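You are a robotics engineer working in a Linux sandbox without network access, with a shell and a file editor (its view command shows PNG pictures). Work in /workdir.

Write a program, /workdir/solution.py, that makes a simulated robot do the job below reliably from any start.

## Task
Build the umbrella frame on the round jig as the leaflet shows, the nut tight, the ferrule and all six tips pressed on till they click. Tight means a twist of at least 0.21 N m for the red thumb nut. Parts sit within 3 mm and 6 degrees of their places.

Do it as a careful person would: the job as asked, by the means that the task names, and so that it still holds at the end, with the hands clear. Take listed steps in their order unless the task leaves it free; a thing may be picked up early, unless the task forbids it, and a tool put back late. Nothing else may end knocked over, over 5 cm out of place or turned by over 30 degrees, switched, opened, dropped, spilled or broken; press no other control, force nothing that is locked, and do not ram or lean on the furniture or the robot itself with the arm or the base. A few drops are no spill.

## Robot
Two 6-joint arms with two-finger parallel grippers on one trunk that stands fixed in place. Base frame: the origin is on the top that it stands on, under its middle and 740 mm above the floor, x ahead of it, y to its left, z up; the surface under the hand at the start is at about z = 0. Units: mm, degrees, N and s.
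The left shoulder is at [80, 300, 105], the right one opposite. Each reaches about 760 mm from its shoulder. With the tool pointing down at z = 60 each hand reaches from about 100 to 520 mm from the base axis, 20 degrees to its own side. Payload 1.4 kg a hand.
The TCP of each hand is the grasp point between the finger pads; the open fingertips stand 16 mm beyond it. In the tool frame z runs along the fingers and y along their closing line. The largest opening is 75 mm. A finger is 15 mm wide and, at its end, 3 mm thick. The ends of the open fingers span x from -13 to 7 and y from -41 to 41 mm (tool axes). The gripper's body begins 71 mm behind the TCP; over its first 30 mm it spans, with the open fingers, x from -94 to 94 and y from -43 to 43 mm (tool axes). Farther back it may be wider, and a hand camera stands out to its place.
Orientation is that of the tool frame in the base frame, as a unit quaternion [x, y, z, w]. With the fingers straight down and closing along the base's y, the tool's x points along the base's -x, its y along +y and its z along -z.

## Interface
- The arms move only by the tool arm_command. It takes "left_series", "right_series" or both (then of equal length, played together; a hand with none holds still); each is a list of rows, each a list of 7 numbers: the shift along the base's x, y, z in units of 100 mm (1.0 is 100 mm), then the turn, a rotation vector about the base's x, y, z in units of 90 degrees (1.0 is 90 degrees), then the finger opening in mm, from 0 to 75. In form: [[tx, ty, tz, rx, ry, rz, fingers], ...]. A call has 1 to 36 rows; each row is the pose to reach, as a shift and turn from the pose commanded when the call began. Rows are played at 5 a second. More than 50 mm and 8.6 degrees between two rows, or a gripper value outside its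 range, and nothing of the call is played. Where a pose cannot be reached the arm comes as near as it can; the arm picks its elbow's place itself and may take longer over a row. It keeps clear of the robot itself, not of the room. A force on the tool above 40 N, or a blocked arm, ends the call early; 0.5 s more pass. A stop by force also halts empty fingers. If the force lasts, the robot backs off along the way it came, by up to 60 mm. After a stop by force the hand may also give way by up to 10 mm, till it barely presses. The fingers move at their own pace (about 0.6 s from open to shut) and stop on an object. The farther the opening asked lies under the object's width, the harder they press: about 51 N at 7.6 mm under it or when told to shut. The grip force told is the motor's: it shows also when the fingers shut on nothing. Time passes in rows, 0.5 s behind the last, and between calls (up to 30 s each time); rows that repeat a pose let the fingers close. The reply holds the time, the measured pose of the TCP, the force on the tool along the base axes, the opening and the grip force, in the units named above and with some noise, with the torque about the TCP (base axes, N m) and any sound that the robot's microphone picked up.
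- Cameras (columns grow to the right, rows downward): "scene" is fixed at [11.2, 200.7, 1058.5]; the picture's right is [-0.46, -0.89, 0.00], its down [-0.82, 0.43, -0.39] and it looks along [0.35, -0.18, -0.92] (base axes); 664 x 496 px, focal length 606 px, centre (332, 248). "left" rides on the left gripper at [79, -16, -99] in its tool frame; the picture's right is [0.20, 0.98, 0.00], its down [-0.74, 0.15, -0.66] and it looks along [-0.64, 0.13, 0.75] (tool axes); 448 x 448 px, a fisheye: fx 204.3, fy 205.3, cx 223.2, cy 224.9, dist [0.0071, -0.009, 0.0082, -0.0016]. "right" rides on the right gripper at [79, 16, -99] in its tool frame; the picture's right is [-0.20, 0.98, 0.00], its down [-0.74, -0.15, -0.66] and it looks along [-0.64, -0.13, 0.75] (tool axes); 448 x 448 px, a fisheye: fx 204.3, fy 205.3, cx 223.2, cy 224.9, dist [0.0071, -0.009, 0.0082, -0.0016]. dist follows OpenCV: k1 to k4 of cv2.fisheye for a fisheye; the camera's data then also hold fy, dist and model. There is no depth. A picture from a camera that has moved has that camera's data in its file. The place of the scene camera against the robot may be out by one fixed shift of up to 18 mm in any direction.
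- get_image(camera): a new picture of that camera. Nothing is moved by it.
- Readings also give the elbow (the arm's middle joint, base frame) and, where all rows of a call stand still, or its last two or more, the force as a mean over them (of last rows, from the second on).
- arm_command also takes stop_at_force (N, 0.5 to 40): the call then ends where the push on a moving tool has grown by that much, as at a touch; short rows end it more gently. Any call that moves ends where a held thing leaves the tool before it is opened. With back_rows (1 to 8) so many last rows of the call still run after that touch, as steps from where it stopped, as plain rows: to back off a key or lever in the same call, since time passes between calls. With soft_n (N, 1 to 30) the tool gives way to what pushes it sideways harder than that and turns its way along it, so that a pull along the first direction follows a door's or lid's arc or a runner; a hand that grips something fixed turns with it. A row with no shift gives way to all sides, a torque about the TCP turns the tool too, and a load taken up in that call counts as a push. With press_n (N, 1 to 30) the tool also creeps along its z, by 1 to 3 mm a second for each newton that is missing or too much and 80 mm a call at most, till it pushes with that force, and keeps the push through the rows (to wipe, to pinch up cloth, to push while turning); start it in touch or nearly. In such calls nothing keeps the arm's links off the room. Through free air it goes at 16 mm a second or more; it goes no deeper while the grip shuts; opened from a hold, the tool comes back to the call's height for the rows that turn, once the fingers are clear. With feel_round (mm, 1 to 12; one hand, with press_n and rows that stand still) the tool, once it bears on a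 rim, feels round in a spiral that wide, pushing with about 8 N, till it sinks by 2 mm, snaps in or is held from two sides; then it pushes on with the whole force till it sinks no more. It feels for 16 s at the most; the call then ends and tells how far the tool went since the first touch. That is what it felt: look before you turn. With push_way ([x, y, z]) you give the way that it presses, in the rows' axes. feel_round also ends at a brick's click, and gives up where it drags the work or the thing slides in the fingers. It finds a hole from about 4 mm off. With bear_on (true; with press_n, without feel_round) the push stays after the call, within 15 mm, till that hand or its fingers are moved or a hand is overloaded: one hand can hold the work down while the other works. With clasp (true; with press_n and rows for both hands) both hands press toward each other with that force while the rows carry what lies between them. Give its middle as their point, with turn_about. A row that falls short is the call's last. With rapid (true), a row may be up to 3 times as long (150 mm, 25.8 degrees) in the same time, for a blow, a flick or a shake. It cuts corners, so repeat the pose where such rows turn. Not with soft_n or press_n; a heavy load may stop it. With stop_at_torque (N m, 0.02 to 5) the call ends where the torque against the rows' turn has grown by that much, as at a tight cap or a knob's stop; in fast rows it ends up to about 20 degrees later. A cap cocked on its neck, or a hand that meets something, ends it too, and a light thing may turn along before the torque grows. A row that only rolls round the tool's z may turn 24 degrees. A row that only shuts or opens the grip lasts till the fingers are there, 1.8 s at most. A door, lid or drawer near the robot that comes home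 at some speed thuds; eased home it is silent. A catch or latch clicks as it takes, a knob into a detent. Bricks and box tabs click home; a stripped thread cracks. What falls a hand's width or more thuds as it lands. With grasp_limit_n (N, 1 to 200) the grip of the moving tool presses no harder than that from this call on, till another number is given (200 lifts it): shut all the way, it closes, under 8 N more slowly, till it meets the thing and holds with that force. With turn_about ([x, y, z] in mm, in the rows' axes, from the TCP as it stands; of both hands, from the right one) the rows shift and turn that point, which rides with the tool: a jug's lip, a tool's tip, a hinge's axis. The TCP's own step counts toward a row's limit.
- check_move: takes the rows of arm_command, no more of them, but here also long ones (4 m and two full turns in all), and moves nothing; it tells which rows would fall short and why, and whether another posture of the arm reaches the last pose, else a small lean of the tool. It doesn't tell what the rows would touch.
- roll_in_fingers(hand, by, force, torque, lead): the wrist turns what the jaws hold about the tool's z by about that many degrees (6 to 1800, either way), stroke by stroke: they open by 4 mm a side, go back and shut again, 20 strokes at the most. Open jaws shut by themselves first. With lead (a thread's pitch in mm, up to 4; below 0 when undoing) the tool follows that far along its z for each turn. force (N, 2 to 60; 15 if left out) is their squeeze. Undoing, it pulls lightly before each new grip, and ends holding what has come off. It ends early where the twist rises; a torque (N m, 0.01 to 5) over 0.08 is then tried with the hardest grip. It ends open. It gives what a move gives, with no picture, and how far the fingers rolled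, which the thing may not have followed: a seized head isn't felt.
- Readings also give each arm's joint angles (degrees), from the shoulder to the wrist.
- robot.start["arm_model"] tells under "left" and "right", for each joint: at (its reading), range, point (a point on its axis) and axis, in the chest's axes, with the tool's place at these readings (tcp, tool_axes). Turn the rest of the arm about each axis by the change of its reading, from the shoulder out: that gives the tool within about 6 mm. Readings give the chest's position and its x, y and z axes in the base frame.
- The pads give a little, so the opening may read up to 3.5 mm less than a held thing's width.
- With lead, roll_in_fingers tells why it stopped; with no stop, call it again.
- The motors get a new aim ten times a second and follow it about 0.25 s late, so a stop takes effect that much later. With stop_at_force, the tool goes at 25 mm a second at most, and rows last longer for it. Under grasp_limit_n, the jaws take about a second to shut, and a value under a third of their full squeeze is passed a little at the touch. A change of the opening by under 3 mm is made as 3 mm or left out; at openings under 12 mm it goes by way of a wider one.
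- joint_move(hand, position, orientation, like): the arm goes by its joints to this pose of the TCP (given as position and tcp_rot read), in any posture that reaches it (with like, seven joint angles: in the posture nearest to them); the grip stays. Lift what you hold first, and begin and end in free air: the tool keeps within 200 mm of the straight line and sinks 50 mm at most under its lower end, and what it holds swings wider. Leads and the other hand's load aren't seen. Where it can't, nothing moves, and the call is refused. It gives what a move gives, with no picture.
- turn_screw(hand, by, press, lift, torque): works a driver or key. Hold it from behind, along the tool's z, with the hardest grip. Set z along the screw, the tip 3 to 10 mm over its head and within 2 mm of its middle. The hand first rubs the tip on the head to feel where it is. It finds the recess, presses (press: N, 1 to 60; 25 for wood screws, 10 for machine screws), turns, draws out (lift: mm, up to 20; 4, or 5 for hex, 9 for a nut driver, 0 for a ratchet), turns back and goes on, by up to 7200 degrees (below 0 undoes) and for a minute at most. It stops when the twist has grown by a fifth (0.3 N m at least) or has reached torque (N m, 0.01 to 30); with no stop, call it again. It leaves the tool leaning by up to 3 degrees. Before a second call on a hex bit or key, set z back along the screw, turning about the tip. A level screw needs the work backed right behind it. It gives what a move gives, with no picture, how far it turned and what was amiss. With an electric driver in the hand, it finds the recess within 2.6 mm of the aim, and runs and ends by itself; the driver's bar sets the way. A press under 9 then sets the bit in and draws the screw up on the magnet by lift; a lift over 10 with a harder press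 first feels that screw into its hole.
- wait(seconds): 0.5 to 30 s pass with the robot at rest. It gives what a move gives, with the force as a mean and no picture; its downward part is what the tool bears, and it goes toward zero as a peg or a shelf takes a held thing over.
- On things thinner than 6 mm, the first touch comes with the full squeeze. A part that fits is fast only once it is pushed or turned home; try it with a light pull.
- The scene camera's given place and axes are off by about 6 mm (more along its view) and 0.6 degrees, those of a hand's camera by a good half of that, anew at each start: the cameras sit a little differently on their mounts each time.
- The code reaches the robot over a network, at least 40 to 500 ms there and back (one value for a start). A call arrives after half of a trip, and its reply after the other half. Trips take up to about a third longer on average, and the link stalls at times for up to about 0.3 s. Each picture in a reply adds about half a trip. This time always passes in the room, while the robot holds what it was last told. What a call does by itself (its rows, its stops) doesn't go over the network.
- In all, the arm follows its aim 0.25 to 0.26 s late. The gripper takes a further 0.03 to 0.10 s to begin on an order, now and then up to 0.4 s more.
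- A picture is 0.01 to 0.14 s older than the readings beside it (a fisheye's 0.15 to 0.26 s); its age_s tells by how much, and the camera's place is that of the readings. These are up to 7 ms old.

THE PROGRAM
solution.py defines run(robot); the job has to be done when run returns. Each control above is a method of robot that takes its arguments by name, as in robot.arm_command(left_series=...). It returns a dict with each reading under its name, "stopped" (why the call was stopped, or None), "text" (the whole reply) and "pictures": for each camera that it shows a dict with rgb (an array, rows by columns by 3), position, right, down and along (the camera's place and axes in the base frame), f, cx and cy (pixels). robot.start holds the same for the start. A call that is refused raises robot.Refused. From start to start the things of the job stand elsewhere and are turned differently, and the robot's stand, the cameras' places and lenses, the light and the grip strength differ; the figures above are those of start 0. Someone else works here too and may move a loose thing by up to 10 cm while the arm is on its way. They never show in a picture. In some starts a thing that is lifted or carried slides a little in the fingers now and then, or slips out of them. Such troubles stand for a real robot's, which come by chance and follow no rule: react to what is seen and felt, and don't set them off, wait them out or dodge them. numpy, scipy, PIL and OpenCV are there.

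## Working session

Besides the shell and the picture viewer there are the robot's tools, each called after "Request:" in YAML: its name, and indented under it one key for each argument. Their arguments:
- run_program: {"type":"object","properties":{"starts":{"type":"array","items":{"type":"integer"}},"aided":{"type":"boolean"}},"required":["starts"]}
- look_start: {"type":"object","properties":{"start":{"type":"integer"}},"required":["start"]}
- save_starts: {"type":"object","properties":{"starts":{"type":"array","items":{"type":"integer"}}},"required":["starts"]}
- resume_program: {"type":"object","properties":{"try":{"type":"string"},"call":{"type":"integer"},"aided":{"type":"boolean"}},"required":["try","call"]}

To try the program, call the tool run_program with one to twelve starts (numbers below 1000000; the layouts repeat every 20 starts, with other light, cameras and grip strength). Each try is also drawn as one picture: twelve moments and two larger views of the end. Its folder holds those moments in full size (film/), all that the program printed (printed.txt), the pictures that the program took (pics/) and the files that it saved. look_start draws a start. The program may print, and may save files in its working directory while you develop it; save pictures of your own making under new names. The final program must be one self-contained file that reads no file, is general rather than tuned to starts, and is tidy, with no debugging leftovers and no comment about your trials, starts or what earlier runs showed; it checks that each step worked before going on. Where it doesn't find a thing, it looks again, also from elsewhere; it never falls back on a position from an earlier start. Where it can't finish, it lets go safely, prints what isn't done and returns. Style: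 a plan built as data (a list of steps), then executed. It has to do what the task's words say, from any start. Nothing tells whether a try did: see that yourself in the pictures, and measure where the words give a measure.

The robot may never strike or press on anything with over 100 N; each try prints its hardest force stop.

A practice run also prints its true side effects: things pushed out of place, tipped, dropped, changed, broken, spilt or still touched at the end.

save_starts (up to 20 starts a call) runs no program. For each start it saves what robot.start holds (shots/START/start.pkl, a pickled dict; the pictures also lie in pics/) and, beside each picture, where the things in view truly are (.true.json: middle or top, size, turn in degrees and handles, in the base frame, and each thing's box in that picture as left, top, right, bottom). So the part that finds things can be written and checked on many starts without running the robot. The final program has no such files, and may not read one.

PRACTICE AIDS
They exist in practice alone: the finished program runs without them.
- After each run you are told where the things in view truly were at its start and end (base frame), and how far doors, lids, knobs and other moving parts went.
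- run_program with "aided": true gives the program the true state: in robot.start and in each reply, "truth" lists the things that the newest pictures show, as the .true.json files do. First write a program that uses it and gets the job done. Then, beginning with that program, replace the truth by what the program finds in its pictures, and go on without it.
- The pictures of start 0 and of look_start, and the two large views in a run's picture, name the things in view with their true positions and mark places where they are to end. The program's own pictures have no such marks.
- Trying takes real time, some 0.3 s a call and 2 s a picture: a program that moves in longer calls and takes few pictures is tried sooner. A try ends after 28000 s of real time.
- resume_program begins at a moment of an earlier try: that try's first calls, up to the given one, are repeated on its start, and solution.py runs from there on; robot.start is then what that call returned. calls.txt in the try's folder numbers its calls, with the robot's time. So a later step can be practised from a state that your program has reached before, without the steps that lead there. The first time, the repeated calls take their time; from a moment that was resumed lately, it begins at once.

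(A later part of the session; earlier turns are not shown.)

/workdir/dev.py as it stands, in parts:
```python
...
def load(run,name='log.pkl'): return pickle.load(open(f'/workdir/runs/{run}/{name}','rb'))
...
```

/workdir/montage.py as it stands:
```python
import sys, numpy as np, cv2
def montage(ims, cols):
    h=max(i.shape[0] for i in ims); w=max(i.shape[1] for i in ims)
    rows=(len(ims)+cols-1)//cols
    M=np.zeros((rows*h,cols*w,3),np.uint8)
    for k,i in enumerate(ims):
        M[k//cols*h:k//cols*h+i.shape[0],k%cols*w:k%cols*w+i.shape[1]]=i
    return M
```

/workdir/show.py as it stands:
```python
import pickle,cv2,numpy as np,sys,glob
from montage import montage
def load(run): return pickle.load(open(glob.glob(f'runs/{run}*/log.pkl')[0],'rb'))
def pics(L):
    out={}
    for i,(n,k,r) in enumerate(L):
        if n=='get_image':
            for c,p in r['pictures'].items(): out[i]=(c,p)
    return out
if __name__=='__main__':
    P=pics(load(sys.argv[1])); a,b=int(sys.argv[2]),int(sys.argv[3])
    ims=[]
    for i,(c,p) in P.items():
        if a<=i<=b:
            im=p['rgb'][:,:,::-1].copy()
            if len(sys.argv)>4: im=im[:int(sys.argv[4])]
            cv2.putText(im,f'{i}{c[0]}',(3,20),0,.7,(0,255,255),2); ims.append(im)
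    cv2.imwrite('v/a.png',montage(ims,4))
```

```bash
cd /workdir; cat p5_see.py; cat tdev.py t6.py t7.py rb.sh build.sh v1.py dv.py l1.py
```

```text
from p4_arm import *


# ---------------------------------------------------------------- finding things

# Lowest and highest brightness, redness and blueness against the table (logarithms), and the softness of these bounds.
COLOURS = {"black": [(-9, -0.22, 0.03), (-0.7, 0.02, 0.35), (0.3, 0.1, 0.12)],
           "blue": [(-9, -9, 0.4), (9, -0.25, 9), (1, 0.15, 0.2)],
           "cream": [(0.4, -0.12, -0.3), (9, 0.04, -0.06), (0.8, 0.1, 0.15)],
           "green": [(-9, -9, -0.15), (9, -0.25, 0.2), (1, 0.12, 0.1)],
           "red": [(-9, 0.55, -0.3), (9, 9, 0.3), (1, 0.25, 0.2)],
           "white": [(0.25, -0.2, 0.1), (9, 0, 0.3), (0.5, 0.1, 0.1)],
           "wood": [(-1.5, 0.1, -0.45), (0.1, 0.3, -0.13), (0.2, 0.1, 0.12)],
           "yellow": [(-9, -0.1, -9), (9, 0.35, -0.7), (1, 0.15, 0.3)]}


def grid(low, high, step, height=0.0):
    x, y = np.meshgrid(*(np.arange(a, b, step) for a, b in zip(low, high)), indexing="ij")
    return np.stack([x, y, np.full_like(x, height, float)], -1)


def view_quality(picture, points, blockers=()):
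    """How well the picture shows these points; zero where it does not."""
    eye = picture.world()[:3, 3]
    far = length(points - eye)
    steep = (eye[2] - points[..., 2]) / far
    seen = picture.inside(picture.project(points), 4) & (steep > 0.3) & (far < 520)
    for body in [*picture.robot, *blockers]:
        seen[seen] = ~body.hides(eye, points[seen], 2.5)
    return seen * (steep * 200 / np.maximum(far, 150)) ** 2


def tinted(picture, colour):
    """For each pixel, how much it has that colour."""
    if picture.tints is None:
        points = grid((0, -560), (700, 560), 14)
        weights = view_quality(picture, points)
        logs = np.log(picture.rgb.astype(np.float32) + 4)
        tints = np.stack([logs.mean(2), logs[..., 0] - logs[..., 1], logs[..., 2] - logs[..., 1]], -1)
        u, v = picture.project(points[weights > 0]).astype(int).T
        picture.tints = tints - np.median(tints[v, u] if len(u) > 20 else tints.reshape(-1, 3), 0)
    low, high, soft = np.array(COLOURS[colour], np.float32)
    return np.clip(1 - np.maximum(low - picture.tints, picture.tints - high) / soft, 0, 1).prod(2)


def chart(pictures, colour, low, high, step, height, blockers):
    """A map of a colour on a level plane: the sums over the pictures of its share times weight, and of the weight."""
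    points, coarse = grid(low, high, step, height), grid(np.add(low, step), np.add(high, step), 3 * step, height)
    total, weights = np.zeros((2,) + points.shape[:2], np.float32)
    for picture in pictures:
        weight = view_quality(picture, coarse, blockers).repeat(3, 0).repeat(3, 1)[:len(points), :points.shape[1]] ** 2
        pixels = np.zeros(points.shape[:2] + (2,), np.float32)
        pixels[weight > 0] = picture.project(points[weight > 0])
        total += weight * cv2.remap(tinted(picture, colour), pixels[..., 0], pixels[..., 1], cv2.INTER_LINEAR)
        weights += weight
    return total, weights


def footprint(shape, T, bore, step):
    """Masks of a shape from above and of the ground around it."""
    half = int(length(place(T, shape.points)[:, :2]).max() / step + 9 / step) + 2
    cells = grid([-half * step] * 2, [(half + 0.5) * step] * 2, step, -50)
    gaps = np.full(cells.shape[:2], np.inf)
    for points in shape.corners:
        edges = ConvexHull(place(T, points)[:, :2]).equations
        gaps = np.minimum(gaps, (cells[..., :2] @ edges[:, :2].T + edges[:, 2]).max(2))
    hole = length(cells[..., :2]) < bore
    return ((gaps < 0) & ~hole).astype(np.float32), ((gaps > 1.5) & (gaps < 8) | hole).astype(np.float32)


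def suspects(kind, rest, pictures, low, high, floor, blockers, yaws=None):
    """Poses at which the colours suggest a thing of this kind, each with its score, the likeliest first."""
    extent = place(rest, kind.shape.points)
    size = np.ptp(extent, axis=0)
    step = 4.0 if size[:2].min() > 55 else 2.0
    height = floor + size[2] * (0.95 if kind.bore else 0.6 if step < 4 else 0.4)
    area = np.subtract(low, size[0] / 2 + 10), np.add(high, size[0] / 2 + 10)
    total, weights = chart(pictures, kind.colour, *area, step, height, blockers)
    upright = abs(rest[2, 2]) > 0.9
    if upright and not kind.fold:
        yaws = [0]
    else:
        yaws = np.arange(*(yaws or (0, 360 / kind.fold if upright else 360)), min(20, 600 / size[0]))
    scores = []
    for yaw in yaws:
        means = [cv2.filter2D(total, -1, mask, borderType=cv2.BORDER_CONSTANT)
                 / (cv2.filter2D(weights, -1, mask, borderType=cv2.BORDER_CONSTANT) + 0.004 * mask.sum())
                 for mask in footprint(kind.shape, spin(Z, yaw) @ rest, kind.bore, step)]
        scores.append(means[0] - means[1])
    best, score, places = np.argmax(scores, 0), np.max(scores, 0), grid(*area, step, floor)
    likely = (score > 0.15) & ((places[..., :2] >= low) & (places[..., :2] <= high)).all(2)
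    best, score, places = best[likely], score[likely], places[likely]
    for body in blockers:
        probes = place(inverse(body.world()), places + 3 * Z)
        score[body.shape.distance(probes, np.zeros(len(probes)), 10) < 1.5] = 0
    while score.any():
        i = score.argmax()
        yield score[i], pose(places[i]) @ spin(Z, yaws[best[i]]) @ rest
        along = abs((places - places[i]) @ spin(Z, yaws[best[i]])[:3, :2])
        score[(along < size[:2] * 0.7 + 4).all(1)] = 0


def fit_on_top(part, picture, blockers, mm=4.0, degrees=8.0, reaches=(6, 4, 2, 2)):
    """Fits a thing that rests on a level top to one picture. Returns how well it matches."""
    stance = Frame(pose(part.middle()))
    part.hang(stance)
    sight = Sight(picture, part, [*picture.robot, *blockers])
    fit([sight], {stance: (mm, mm, 0.7, 0.3, 0.3, degrees)}, reaches)
    part.hang(None)
    return sight.match


def best_views(pictures, point, blockers, count):
    quality = np.array([view_quality(picture, point[None], blockers)[0] for picture in pictures])
    return [pictures[i] for i in np.argsort(-quality)[:count] if quality[i] > 0.3 * quality.max()]


def confirm(kind, T, pictures, blockers, either_way=True):
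    """The part near pose T that suits the best views, and how well it does."""
    tries = [(0, Part(kind, T))]
    middle = tries[0][1].middle()
    views = best_views(pictures, middle, blockers, 3)
    for turn in (0, 180)[:2 if either_way and not tries[0][1].upright() else 1] if views else ():
        parts = [Part(kind, pose(middle) @ spin(Z, turn) @ pose(-middle) @ T) for _ in views]
        matches = [fit_on_top(part, view, blockers) for part, view in zip(parts, views)]
        tries.append((np.mean(sorted(matches)[-2:]), parts[int(np.argmax(matches * 0.9 ** np.arange(len(views))))]))
    return max(tries, key=lambda entry: entry[0])


def candidates(kind, pictures, blockers, low=(10, -540), high=(700, 540), floor=0.0, yaws=None, count=4):
    """Parts of that kind in the pictures, each with its match, the likeliest first."""
    found = [(score, *confirm(kind, T, pictures, blockers, yaws is None)) for score, T in
             itertools.islice(suspects(kind, kind.rest, pictures, low, high, floor, blockers, yaws), count)]
    return [entry[1:] for entry in sorted(found, key=lambda entry: -entry[0] * entry[1] ** 2)]


def find_leaflet(jig, pictures):
    tries, shape = [], leaflet_shape()
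    for x, y in itertools.product((155, 175, 195), range(-140, 141, 35)):
        leaflet = Body(shape, shift(*jig.pose[:2, 3] + [x, y]))
        sights = [Sight(picture, leaflet, [picture.parent, jig]) for picture in pictures]
        fit(sights, {leaflet: (10, 25, 0.01, 0.01, 0.01, 2)}, (12, 7, 4))
        tries.append((np.mean([sight.match for sight in sights]), leaflet))
    return max(tries, key=lambda entry: entry[0])


def find_jig(picture, shape, yaws):
    """The jig as one picture shows it, with the share of its edges that were found."""
    total, weights = chart([picture], "green", (100, -400), (600, 300), 4.0, 9, ())
    radius = length(grid((-136, -136), (137, 137), 4.0))
    score = cv2.filter2D((total / (weights + 1e-9) - 0.4) * (weights > 0), -1,
                         (radius < 118) * 1.0 - (radius > 118) * (radius < 135), borderType=cv2.BORDER_CONSTANT)
    centre = grid((100, -400), (600, 300), 4.0)[np.unravel_index(score.argmax(), score.shape)]
    tries = []
    for yaw in yaws:
        jig = Body(shape, pose(centre) @ spin(Z, yaw))
        sight = Sight(picture, jig, [picture.parent])
        fit([sight], {jig: pose_spread(12, 3)}, (15, 11, 8, 5, 3, 2))
        tries.append((sight.match, jig))
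    return max(tries, key=lambda entry: entry[0])


def viewpoint(cell, arm, target, distance, elevation=75.0, turn=None, lean=0.0):
    """Joint angles that show the target from about that distance and elevation, and their cost.
    `turn` is the camera's heading against the arm's, and `lean` tilts the hand sideways."""
    turns, tilts, above, scale = (a.ravel() for a in np.meshgrid(
        np.arange(-110, 111, 10.0), np.arange(-30, 61, 7.5), (8, 18, 28, 38), (0.8, 0.9, 1, 1.15, 1.3, 1.5)))
    tools = spin(Z, heading(target - arm.shoulder) + turns) @ spin(Y, -tilts) @ spin(X, lean) @ spin(Y, 180)
    rays = (tools @ arm.mount @ spin(X, above))[:, :3, 2]
    tools[:, :3, 3] = target - rays * (distance * scale)[:, None] - (tools @ arm.mount)[:, :3, 3]
    q = arm.backward(tools)
    cost = (((np.degrees(np.arcsin(-rays[:, 2])) - elevation) / 15) ** 2 + ((scale - 1) / 0.2) ** 2
            + ((above - 25) / 15) ** 2 + (length(q - arm.goal) / 120 if turn is None else ((turns - turn) / 15) ** 2))
    order = np.flatnonzero(slack(q) > 5)
    order = order[np.argsort(cost[order])]
    for batch in np.array_split(order, len(order) // 60 + 1)[:30] if len(order) else ():
        clear = batch[cell.clearance(arm, q[batch], arm.opening) > 18]
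        if len(clear):
            return q[clear[0]], cost[clear[0]]
    return None, np.inf


# ---------------------------------------------------------------- calibration

MOUNT_SPREAD = pose_spread(0.4, 0.25)


def find_mount(arm, pictures):
    """Where the camera sits on the hand, from the outlines of the open fingers."""
    tries = []
    for start in [(0, 0, 0), (0, 5, 0), (0, -5, 0), (4, 0, 3), (-4, 0, -3)]:
        mount, fingers = Frame(shift(*start) @ arm.mount), Body(finger_outlines(75), np.eye(4))
        sights = [Sight(picture.copy(np.eye(4), mount), fingers) for picture in pictures]
        fit(sights, {mount: pose_spread(4, 0.3)}, (10, 6, 3, 2))
        tries.append((np.mean([sight.match for sight in sights]), mount.pose))
    match, mount = max(tries, key=lambda entry: entry[0])
    if match < 0.6:
        raise Setback(f"the {arm.name} camera does not show the fingers")
    return mount


def calibrate(cell, jig, samples):
    """Fits the trunk's lean, the arms' errors and the jig's place to the samples,
    each a picture with the jig's pose in its camera's frame."""
    data = []
    for arm in cell.arms:
        own = [picture for picture in samples if picture.arm is arm]
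        if own:
            q = np.array([picture.joints for picture in own])
            data.append((arm, q, error_terms(arm.side, q), inverse(np.array([samples[picture] for picture in own]))))

    def unpack(x):
        return (jig.pose @ shift(x[0], x[1]) @ spin(Z, x[2]), trunk_pose(TRUNK_GUESS + x[3:5] * TRUNK_SPREAD),
                [(ERROR_GUESS + y[6:] * ERROR_SPREAD, entry[0].seen_mount @ nudge(y[:6] * MOUNT_SPREAD))
                 for y, entry in zip(x[5:].reshape(len(data), -1), data)])

    def residuals(x):
        jig_pose, trunk, arms = unpack(x)
        misses = [motion(inverse(jig_pose @ cameras) @ trunk @ forward(arm.side, q + terms @ errors) @ mount)
                  for (errors, mount), (arm, q, terms, cameras) in zip(arms, data)]
        return np.r_[(np.concatenate(misses) / pose_spread(0.5, 0.12)).ravel(), x[3:] * 0.7]

    start = np.zeros(5 + len(data) * (6 + len(ERROR_GUESS)))
    rough = least_squares(residuals, start, max_nfev=10).x
    result = least_squares(residuals, rough, loss="soft_l1", f_scale=2, max_nfev=20)
    jig.pose, cell.trunk, arms = unpack(result.x)
    for (errors, mount), (arm, *_) in zip(arms, data):
        arm.goal = arm.goal + error_terms(arm.side, arm.goal) @ (errors - arm.errors)
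        arm.errors, arm.mount = errors, mount
    for arm in cell.arms:
        arm.sense()
    for picture in cell.pictures:
        arm = picture.arm
        picture.pose, picture.parent.pose = arm.mount, arm.forward(arm.true_joints(picture.joints))
        picture.tints = None
    return result


def rise(arm):
    """Lifts the hand straight off the things around it, tilting it as far as the arm needs."""
    start = arm.aim()
    for tilt in range(10, 50, 2):
        top = shift(z=200 - start[2, 3]) @ start @ spin(Y, -tilt)
        if slack(arm.backward(top)) > 8:
            return arm.glide(top, mm=20)
    raise Setback(f"the {arm.name} arm cannot rise")


def park(arm):
    if abs(arm.goal - PARKED).max() > 3:
        arm.travel(PARKED)


def look_at(cell, arm, target, distance, **how):
    """A picture of the target, or None if the arm has no view of it."""
    q = viewpoint(cell, arm, np.asarray(target, float), distance, **how)[0]
    if q is not None:
        arm.travel(q)
        cell.pictures.append(arm.picture())
        return cell.pictures[-1]


JIG_VIEWS = [(0, 55, 0, 330), (-60, 55, 0, 290), (-25, 45, 20, 300), (25, 70, -20, 290), (65, 55, 0, 290), (0, 40, 0, 300)]
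TABLE_VIEWS = [(130, 100), (250, 380), (480, 380), (560, 230), (300, 170)]


def survey(cell):
    unknown = Shape().solid(corners((-20, 800), (-800, 800), (0, 45))).solid(corners((180, 520), (-280, 200), (0, 125)))
    unknown.solid(corners((320, 520), (170, 520), (0, 155)))
    unknown.solid(np.r_[corners((460, 800), (-400, 300), (0,)), corners((590, 800), (-400, 300), (320,))])
    unknown = Body(unknown, np.eye(4))
    for arm in cell.arms:
        rise(arm)
    cell.unseen = [unknown]
    for arm in cell.arms:
        park(arm)
    jig, samples = Body(jig_shape(), shift(350, -40)), {}
    for arm in cell.right, cell.left:
        for turn, elevation, lean, distance in JIG_VIEWS:
            picture = look_at(cell, arm, jig.pose[:3, 3] + 30 * Z, distance, elevation=elevation, turn=turn, lean=lean)
            if picture:
                yaws = heading(jig.pose[:, 0]) + np.array([-4, 0, 4]) if samples else np.arange(0, 60, 5)
                match, seen = find_jig(picture, jig.shape, yaws)
                if not samples:
                    jig.pose = shift(*seen.pose[:2, 3]) @ spin(Z, heading(seen.pose[:, 0]))
                if match > 0.8:
                    samples[picture] = inverse(picture.world()) @ seen.pose
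                    calibrate(cell, jig, samples)
        arm.seen_mount = find_mount(arm, [picture for picture in cell.pictures if picture.arm is arm])
        calibrate(cell, jig, samples)
        for x, y in TABLE_VIEWS:
            look_at(cell, arm, (x, -arm.side * y, 0), 280)
        park(arm)
    return jig, samples


def refine_calibration(cell, jig, samples):
    for picture in cell.pictures:
        seen = Body(jig.shape, jig.pose)
        sight = Sight(picture, seen, [picture.parent])
        if sight.select({}) > 300 and picture.inside(picture.project(jig.pose[:3, 3]), 70):
            fit([sight], {seen: pose_spread(5, 1)}, (6, 4, 2, 2))
            if sight.match > 0.8:
                samples[picture] = inverse(picture.world()) @ seen.pose
    return calibrate(cell, jig, samples)


# ---------------------------------------------------------------- taking stock

SURE = 0.78
SEARCH_SPOTS = [(x, s * y, 0) for y in (130, 400) for x in (200, 400, 580) for s in (1, -1)]


def look(cell, target, distance, **how):
    """A picture of the target, as a list, by the arm that has the better view of it."""
    target = np.asarray(target, float)
    for arm in sorted(cell.arms, key=lambda arm: abs(length(arm.shoulder - target) - 330)):
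        park(cell.other(arm))
        picture = look_at(cell, arm, target, distance, **how)
        if picture:
            return [picture]
    return []


def search(cell, kind, pictures, spots=SEARCH_SPOTS, sure=SURE, **where):
    """Adds a thing of that kind to the known bodies. If the pictures do not show one, the arms look at the spots."""
    for spot in [None, *spots]:
        pictures = pictures if spot is None else look(cell, spot, 270)
        for match, part in candidates(kind, pictures, cell.bodies, **where)[:2]:
            if 0.45 < match < sure:
                closer = look(cell, part.middle(), 140 + part.radius)
                match, part = confirm(kind, part.pose, closer, cell.bodies, "yaws" not in where)
            if match >= sure:
                cell.bodies.append(part)
                return part
    raise Setback(f"the {kind.name} was not found")


def take_stock(cell, jig):
    """Finds the leaflet, the racks and the parts. Returns the parts."""
    pictures = list(cell.pictures)
    overviews = [picture for picture in pictures if picture.inside(picture.project(jig.pose[:3, 3] + (200, 0, 80)), 60)]
    cell.bodies += [jig, find_leaflet(jig, overviews[::len(overviews) // 6 + 1])[1]]
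    parts = []
    for rack_kind, yaws, kind, floor, turn in (RIB_RACK, (-90, 90), RIB, 16, -90), (TIP_RACK, (-180, 0), TIP, 10, 90):
        rack = search(cell, rack_kind, pictures, sure=0.65, yaws=yaws, count=2)
        box, yaw = place(rack.pose, rack.shape.points)[:, :2], heading(rack.pose[:, 0]) + turn
        found = candidates(kind, pictures, cell.bodies, box.min(0), box.max(0), floor, (yaw - 4, yaw + 9), 7)
        parts += [part for match, part in found[:6] if match > 0.5]
    parts.append(Part(SHAFT, rack.pose @ shift(z=10)))
    cell.bodies += parts
    parts += [search(cell, kind, pictures) for kind in (WASHER, NUT, CROWN, SPACER, COVER, RUNNER, FERRULE)]
    cell.unseen = []
    return parts
import pickle,time,io,sys,os
def say(*a): print(*a,flush=True)
class _P(pickle.Pickler):
    def persistent_id(s,o):
        if isinstance(o,Kind): return ('kind',o.name)
        if isinstance(o,type) and globals().get(o.__name__) is o and o.__name__ not in ('Rotation','ConvexHull'): return ('class',o.__name__)
        if isinstance(o,Shape):
            for v in list(globals().values()):
                if isinstance(v,Kind) and v.shape is o: return ('shape',v.name)
        if o is _ROBOT[0]: return ('robot',)
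_ROBOT=[object()]; CALLS=[0]; LOG=[]
def dump(name,obj):
    for p in PICS: p.tints=None
    with open(name,'wb') as f: _P(f).dump(obj)
def undump(name,robot=None):
    kinds={v.name:v for v in globals().values() if isinstance(v,Kind)}
    class U(pickle.Unpickler):
        def persistent_load(s,p): return kinds[p[1]] if p[0]=='kind' else kinds[p[1]].shape if p[0]=='shape' else globals()[p[1]] if p[0]=='class' else robot
    with open(name,'rb') as f: return U(f).load()
_call=Cell.call
def _counted(self,control,**a):
    CALLS[0]+=1
    r=_call(self,control,**a)
    LOG.append((CALLS[0],control,{k:v for k,v in a.items()},{k:v for k,v in r.items() if k!='pictures'}))
    return r
Cell.call=_counted
PICS=[]
_picture=Arm.picture
def _kept(self):
    p=_picture(self); p.call=CALLS[0]; PICS.append(p); return p
Arm.picture=_kept
def begin(robot):
    cv2.setNumThreads(1); np.set_printoptions(precision=2,suppress=True,linewidth=170); _ROBOT[0]=robot
def resume(robot,path):
    st=undump(path,robot); CALLS[0]=st['calls']; st['cell'].readings={**st['cell'].readings,**robot.start}
    return st
def run(robot):
    begin(robot); t=time.time(); c=time.process_time()
    cell=Cell(robot); jig,samples=survey(cell); refine_calibration(cell,jig,samples)
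    parts=take_stock(cell,jig)
    for a in cell.arms: park(a)
    say('calls',CALLS[0],len(parts),' '.join('%s(%.0f %.0f)'%(p.kind.name,*p.middle()[:2]) for p in parts[12:]),'real %d cpu %d'%(time.time()-t,time.process_time()-c))
    cell.pictures=[]
    dump('stock.pkl',dict(cell=cell,jig=jig,parts=parts,calls=CALLS[0]))
    dump('pics.pkl',PICS)
def run(robot):
    begin(robot); t=time.time()
    st=resume(robot,RESUME); cell,done=st['cell'],st.get('done') or {'jig':st['jig']}; cell.jig=done['jig']
    for a in cell.arms: a.onward=getattr(a,'onward',np.ones(6))
    try:
        for step in PLAN:
            if step.name not in done:
                done[step.name]=step.run(cell,done)
                dump(step.name.replace(' ','')+'.pkl',dict(cell=cell,done=done,calls=CALLS[0])); say('DONE',step.name,CALLS[0],cell.readings['clock']); cell.sounds.clear()
    except Setback as e: say('SETBACK',e)
    finally: dump('pics.pkl',PICS); dump('log.pkl',LOG); say('real %d'%(time.time()-t))
#!/bin/bash
# rb.sh tail.py state.pkl : dev build for resuming
echo "RESUME='$(ls /workdir/runs/$2)'" > /tmp/res.py
ALARM=${ALARM:-900} ./build.sh p[0-9]_*.py tdev.py /tmp/res.py $1 && python3 -c "import solution"
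#!/bin/bash
# usage: [ALARM=s] build.sh file... ; concatenates into solution.py, dropping local imports; adds a watchdog unless ALARM=0
cat "$@" | ALARM=${ALARM:-900} python3 -c "
import sys,re,os
out=[];skip=False
for l in sys.stdin:
    if l.startswith(\"if __name__\"): skip=True; continue
    if skip and (l.startswith(' ') or not l.strip()): continue
    skip=False
    if re.match(r'from (kin|ex|p\d\w*) import',l): continue
    out.append(l)
a=int(os.environ['ALARM'])
if a: out.append('''

import signal as _signal
def _late(*a): raise SystemExit('watchdog')
_signal.signal(_signal.SIGALRM,_late); _signal.alarm(%d)
'''%a)
open('/workdir/solution.py','w').write(''.join(out))"
from dv import *
P={p.call:p for p in got(sys.argv[1],'pics.pkl')}; ims=[]
for a in sys.argv[2:]:
    p=P[int(a)]; B=[Body(s,T) for s,T in getattr(p,'scene',[])]
    S=[Sight(p,b,[*p.robot,*B]) for b in B[:getattr(p,'n',0)]]
    if S:
        c=p.project(B[0].middle()) if not os.environ.get('AT') else p.project(place(B[0].pose,eval(os.environ['AT']))); h=float(os.environ.get('H',75)); r=float(os.environ.get('R',1))
        ims.append(draw(S,(c[0]-h,c[1]-h,c[0]+h,c[1]+h),200/h,text=a,r=r))
    else: ims.append(cv2.resize(p.rgb,(400,400)))
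save(ims,min(4,len(ims)))
"""loads all modules and the dev tail into one namespace"""
import os,re,sys,glob
os.environ['OMP_NUM_THREADS']='1'
from dev import save,crop,draw,rms,truth,plot,Fake
for _f in sorted(glob.glob('/workdir/p[0-9]_*.py'))+['/workdir/tdev.py']:
    exec(compile(re.sub(r'(?m)^from p\d\w* import \*$','',open(_f).read()),_f,'exec'),globals())
cv2.setNumThreads(1)
def got(run,name='stock.pkl'): return undump(glob.glob(f'/workdir/runs/{run}*/{name}')[0])
from dv import *
L=got(sys.argv[1],'log.pkl'); a,b=int(sys.argv[2]),int(sys.argv[3])
for n,c,args,r in L:
    if a<=n<=b and c!='get_image':
        h='left' if 'left_series' in args else 'right'; rows=np.array(args.get(h+'_series',[[0]*7]))
        print(n,h[0],len(rows),(rows[-1,:3]*100).round(1),{k:v for k,v in args.items() if 'series' not in k} or '',r['clock'],r[h+'_position'],r[h+'_ft_force'],r[h+'_grip_width'],r['stopped'] or '',[ (k,v) for k,v in r.items() if not re.match('left_|right_|chest|clock|text|stopped',k)] or '')
```

```bash
cd /workdir; cat runs/022_start0/printed.txt | tail -30; ls runs/022_start0 runs/022_start0/film; python3 l1.py 022 249 275; rm -f v/a.png; H=110 python3 v1.py 022 250 257 259
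```

```text
take crown left 218 match 0.95 [-0.4  1.   0.3 -0.   0.  -0.2]
  miss [ 0.5  0.2  0.1 -0.1  0.3 -0.2] width 51.4 F [-0.9, 0.3, 0.1]
  first tilt 29 [ 48.  25.  63.  64.  83. -10.] 225 [0.92 0.8  0.93] [-0.6  3.9 64.   1.5  0.4 -0.2]
  line 229 [0.95 0.6  0.9 ] [-0.8 -1.2  6.3  0.3 -0.2 -0. ] inhand [ 1.3 -0.1  1.4  1. ]
  line 231 [0.96 0.65 0.88] [ 0.5 -0.3  3.9  0.1 -0.2 -0. ] inhand [ 1.2 -0.2  1.5  0.9]
  enter [ 0.   0.  -8.4  0.2 -0.1 -0.1] [1.9, -0.2, 1.0] []
  home [ 0.3 -0.5  0.9 -0.  -0.2  0. ] [0.4, -1.6, 1.8] []
DONE crown 235 534.2
take washer right 238 match 0.75 [ 0.2  0.3 -0.5  0.   0.   0. ]
  miss [ 0.1  2.   1.2 -0.3 -0.1  0.1] width 30.6 F [0.7, -0.2, 2.0]
  set down [ 0.3 -1.2 -0.9 -0.1 -0.   0. ] [1.0, 1.5, -0.9]
DONE room for the ribs 248 569.4
take rib right 250 match 0.95 [ 1.3 -0.5 -0.  -0.   0.  -0.2]
  miss [ 0.2  1.7  1.   0.1 -0.3 -0.2] width 4.8 F [-0.8, -0.8, 0.2]
  SLID [-1.9 -0.3  3.1 -0.1  0.6 -0.4] 0.63 0.81
  first tilt 24 [40. 24. 73. 60. 93.  8.] 257 [0.74 0.96 0.9  0.92] [ 2.2 -1.1 16.6 -0.4  0.5  0.7]
  line 259 [0.75 0.96 0.86 0.91] [ 0.  -0.3  4.8 -0.2 -0.3 -0.5] inhand [-0.  -0.1 -0.3 -0.1]
  enter [ 1.8  0.1 -3.9 -0.1 -0.8 -0.4] [1.1, 0.6, 3.0] []
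  home [ 2.1 -0.3  4.7  0.1 -1.5 -0.5] [0.3, 0.0, 6.1] []
  home [ 2.9  0.2  4.2  0.1 -1.9 -0.5] [1.3, 1.0, 8.9] []
  home [ 3.6  0.6  2.   0.2 -2.7 -0.4] [1.0, -0.4, 9.7] []
SETBACK the rib does not slide home
real 77
runs/022_start0:
calls.txt
crown.pkl
film
film.png
log.pkl
pics
pics.pkl
printed.txt
roomfortheribs.pkl
solution.py

runs/022_start0/film:
00_487s.png
01_487s.png
02_513s.png
03_513s.png
04_540s.png
05_540s.png
06_569s.png
07_569s.png
08_601s.png
09_601s.png
10_605s.png
11_605s.png
249 r 26 [ 276.7 -134.3    6.1]  576.5 [430.6, -244.5, 65.8] [-1.9, 0.0, 0.1] 17.4  [("right joints allow a turn about the tool's z of", [30.0, -210.0])]
251 r 7 [ -0.2  -1.4 -25.2]  579.6 [431.9, -245.3, 43.1] [0.4, -0.5, 0.9] 17.4  [("right joints allow a turn about the tool's z of", [30.0, -210.0])]
252 r 7 [ -1.5  -0.1 -10. ]  582.0 [429.0, -245.7, 34.1] [-1.2, 0.3, 0.4] 17.4  [("right joints allow a turn about the tool's z of", [30.0, -210.0])]
253 r 3 [-0.3 -0.1 -0.1]  583.6 [428.7, -245.9, 32.8] [-0.8, -0.8, 0.2] 4.8  [("right joints allow a turn about the tool's z of", [30.0, -210.0])]
254 r 6 [ 0.1 -0.  42.2]  585.8 [427.7, -246.2, 68.7] [-0.4, -0.5, -0.7] 4.8  [("right joints allow a turn about the tool's z of", [30.0, -210.0])]
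255 r 22 [-30.9 221.   80.6]  591.1 [398.0, -26.3, 155.6] [-2.0, -1.8, -0.5] 4.8  [("right joints allow a turn about the tool's z of", [110.0, -130.0])]
256 r 7 [ -0.    0.1 -10. ]  593.5 [397.8, -25.8, 144.3] [-1.7, -2.4, -1.3] 4.8  [("right joints allow a turn about the tool's z of", [110.0, -130.0])]
258 r 8 [-2.4 -0.6 -3.3]  597.3 [395.5, -26.1, 141.8] [0.6, -0.4, 1.1] 4.8  [("right joints allow a turn about the tool's z of", [110.0, -130.0])]
260 r 7 [ -0.1   0.1 -11.8]  600.5 [396.6, -24.8, 133.4] [1.1, 0.6, 3.0] 4.8  [("right joints allow a turn about the tool's z of", [110.0, -130.0])]
261 r 3 [-0.   0.1 -6.6]  602.1 [397.0, -25.2, 133.4] [0.3, 0.0, 6.1] 4.8  [("right joints allow a turn about the tool's z of", [110.0, -130.0])]
262 r 3 [-0.   0.1 -6.2]  603.6 [397.3, -24.4, 133.1] [1.3, 1.0, 8.9] 4.8  [("right joints allow a turn about the tool's z of", [110.0, -130.0])]
263 r 3 [-0.   0.1 -5.7]  605.2 [397.5, -23.8, 131.3] [1.0, -0.4, 9.7] 4.8  [("right joints allow a turn about the tool's z of", [110.0, -130.0])]
```

View /workdir/v/a.png

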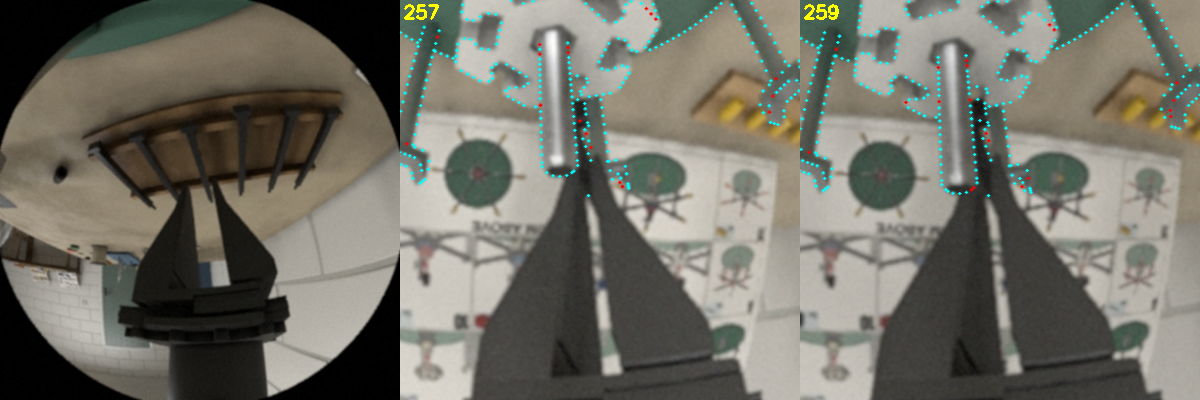

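```bash
cd /workdir; python3 - <<'E'
import json
d=json.load(open('shots/0/pics/000_scene.true.json')) if __import__('os').path.exists('shots/0/pics/000_scene.true.json') else None
import glob
f=glob.glob('shots/0/**/*.true.json',recursive=True); print(f)
d=json.load(open(f[0])); print(str(d)[:1500])
E
sed -n 1,60p dev.py
```

```text
['shots/0/pics/000_scene.true.json', 'shots/0/pics/000_right.true.json', 'shots/0/pics/000_left.true.json']
{'time_s': 0.0, 'things': [{'name': 'umbrella shaft', 'centre': [473.0, 346.0, 81.0], 'size': [22.0, 22.0, 141.0], 'yaw': -92.0, 'tilt': 0, 'foot_top_z': [10.0, 151.0]}, {'name': 'black runner', 'centre': [571.0, 433.0, 16.0], 'size': [38.0, 38.0, 32.0], 'yaw': -175.0, 'tilt': 0, 'foot_top_z': [0.0, 32.0], 'box': [58, 257, 85, 281]}, {'name': 'cream spacer', 'centre': [139.0, 198.0, 10.0], 'size': [21.0, 21.0, 20.0], 'yaw': 159.0, 'tilt': 0, 'foot_top_z': [0.0, 20.0], 'box': [284, 421, 298, 435]}, {'name': 'white crown', 'centre': [288.0, 211.0, 8.0], 'size': [52.0, 60.0, 16.0], 'yaw': -165.0, 'tilt': 0, 'foot_top_z': [0.0, 16.0], 'box': [231, 335, 264, 370]}, {'name': 'black rib', 'centre': [367.0, -299.0, 20.0], 'size': [8.0, 12.0, 133.0], 'yaw': 109.0, 'tilt': 90, 'foot_top_z': [16.0, 24.0], 'box': [449, 174, 496, 221]}, {'name': 'black rib', 'centre': [404.0, -290.0, 20.0], 'size': [8.0, 12.0, 133.0], 'yaw': 109.0, 'tilt': 90, 'foot_top_z': [16.0, 24.0], 'box': [435, 161, 481, 207]}, {'name': 'black rib', 'centre': [441.0, -280.0, 20.0], 'size': [8.0, 12.0, 133.0], 'yaw': 109.0, 'tilt': 90, 'foot_top_z': [16.0, 24.0], 'box': [421, 149, 467, 194]}, {'name': 'black rib', 'centre': [475.0, -262.0, 20.0], 'size': [8.0, 12.0, 133.0], 'yaw': 109.0, 'tilt': 90, 'foot_top_z': [16.0, 24.0], 'box': [404, 145, 444, 184]}, {'name': 'black rib',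 'centre': [512.0, -253.0, 20.0], 'size': [8.0, 12.0, 133.0], 'yaw': 109.0, 'tilt': 90, 'foot_top_z': [16.0, 24.0], 'box': [390, 130, 434, 171
from p4_arm import *
import pickle,glob,time
from montage import montage
np.set_printoptions(precision=2,suppress=True,linewidth=170)
def save(ims,cols,name='v/a.png'): cv2.imwrite('/workdir/'+name,montage([np.ascontiguousarray(i[:,:,::-1]) for i in ims],cols))
def crop(pic,box=None,k=2,gain=1.3):
    if box is None: box=(0,0,pic.rgb.shape[1],330)
    x0,y0,x1,y1=box
    M=np.array([[k,0,-x0*k],[0,k,-y0*k]],float)
    im=cv2.warpAffine(pic.rgb,M,(int(round((x1-x0)*k)),int(round((y1-y0)*k))),flags=cv2.INTER_CUBIC)
    im=np.ascontiguousarray((255*(im/255.)**(1/gain)).astype(np.uint8))
    def dots(uv,col=(255,0,0),r=1):
        for u,v in np.atleast_2d(uv):
            if abs(u)<5000 and abs(v)<5000: cv2.circle(im,(int(round((u-x0)*k*16)),int(round((v-y0)*k*16))),int(r*16),col,-1,cv2.LINE_AA,4)
    return im,dots
def draw(sights,box=None,k=2,gain=1.3,r=1,text=None,on=None):
    pic=sights[0].picture
    for s in sights: s.search({},2); s.misses(np.zeros(len(s.points)),.8)
    if box=='auto':
        u=np.concatenate([s.pixels for s in (on or sights)]+[np.zeros((0,2))])
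        if not len(u): u=np.array([[0,0],[448,448.]])
        c=(u.max(0)+u.min(0))/2; h=(u.max(0)-u.min(0)).max()/2+8
        box=(*(c-h),*(c+h)); k=k/(2*h)
    im,dots=crop(pic,box,k,gain)
    for s in sights:
        if r: dots(s.pixels[s.trust>0.12],(0,255,255),r); dots(s.pixels[s.trust<=0.12],(255,0,0),r)
    if text: cv2.putText(im,str(text),(3,18),0,.6,(255,255,0),2)
    return im
def rms(s): return np.sqrt(np.average(s.miss**2,weights=s.trust+1e-9)) if len(s.miss) else 0
def load(run,name='log.pkl'): return pickle.load(open(f'/workdir/runs/{run}/{name}','rb'))
class Fake:
    class Refused(Exception): pass
    def __init__(s,n): s.start=pickle.load(open(f'/workdir/shots/{n}/start.pkl','rb'))
def survey_data(run,name='survey.pkl'):
    d=load(run,name); n=int(run.split('start')[1])%20
    c=Cell(Fake(n)); c.trunk=d['trunk']; c.n=n; c.d=d
    for a in c.arms: a.errors,a.mount,a.seen_mount=d['errors'][a.name]
    for p in d['pics']:
        pic=Picture(p,p['mount'],Body(hand_shape(75),p['tool'])); pic.arm=getattr(c,p['arm']); pic.joints=p['q']; pic.tints=None; a=pic.arm; o=c.other(a); qo=p.get('other',np.array([-15,-15,85,80,90,0.])); pic.robot=[pic.parent,Body(hand_shape(75),o.forward(qo)),c.stand]+[Body(sh,x.links(q)[k]) for x,q in ((a,p['q']),(o,qo)) for k,sh in LIMBS.items()]; c.pictures.append(pic)
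    return c,Body(jig_shape(),d['jig'])
def truth(n):
    import json
    seen={}
    for f in sorted(glob.glob(f'/workdir/shots/{n%20}/pics/000_*.true.json')):
        for t in json.load(open(f))['things']: seen[t['name'],tuple(t['centre'])]=t
    return list(seen.values())
def plot(series,xr,yr,size=(280,220),title='',lines=False):
    im=np.full((size[1],size[0],3),255,np.uint8)
    f=lambda x,y:(int((x-xr[0])/(xr[1]-xr[0])*size[0]),int((yr[1]-y)/(yr[1]-yr[0])*size[1]))
    cv2.line(im,f(xr[0],0),f(xr[1],0),(170,170,170)); cv2.line(im,f(0,yr[0]),f(0,yr[1]),(170,170,170)); cv2.rectangle(im,(0,0),(size[0]-1,size[1]-1),(0,0,0))
    for (x,y),col in zip(series,[(0,0,255),(0,170,0),(255,0,0),(0,0,0),(200,0,200),(200,150,0)]):
        P=[f(a,b) for a,b in zip(x,y)]
        for p in P: cv2.circle(im,p,2,col,-1)
        if lines: cv2.polylines(im,[np.array(P)],False,col)
    cv2.putText(im,title,(3,12),0,.4,(0,0,0)); return im
def bundle(make,P,pics,T,spread,blockers=(),reaches=(7,5,3,2,2,1.5),cam=(.6,.15),fixed=(),weight=1):
    """fit params P (dict name->value), body pose T and picture poses."""
    names=[k for k in P if k not in fixed]; P=dict(P); body=Body(make(**P),T.copy()); cams=[p.copy(p.pose,p.parent) for p in pics]; xs=np.zeros(len(names)+6+6*len(cams))
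    pri=np.r_[np.full(len(names),2.),spread,np.tile(pose_spread(*cam),len(cams))].clip(1e-3)**-2
    for reach in reaches:
```

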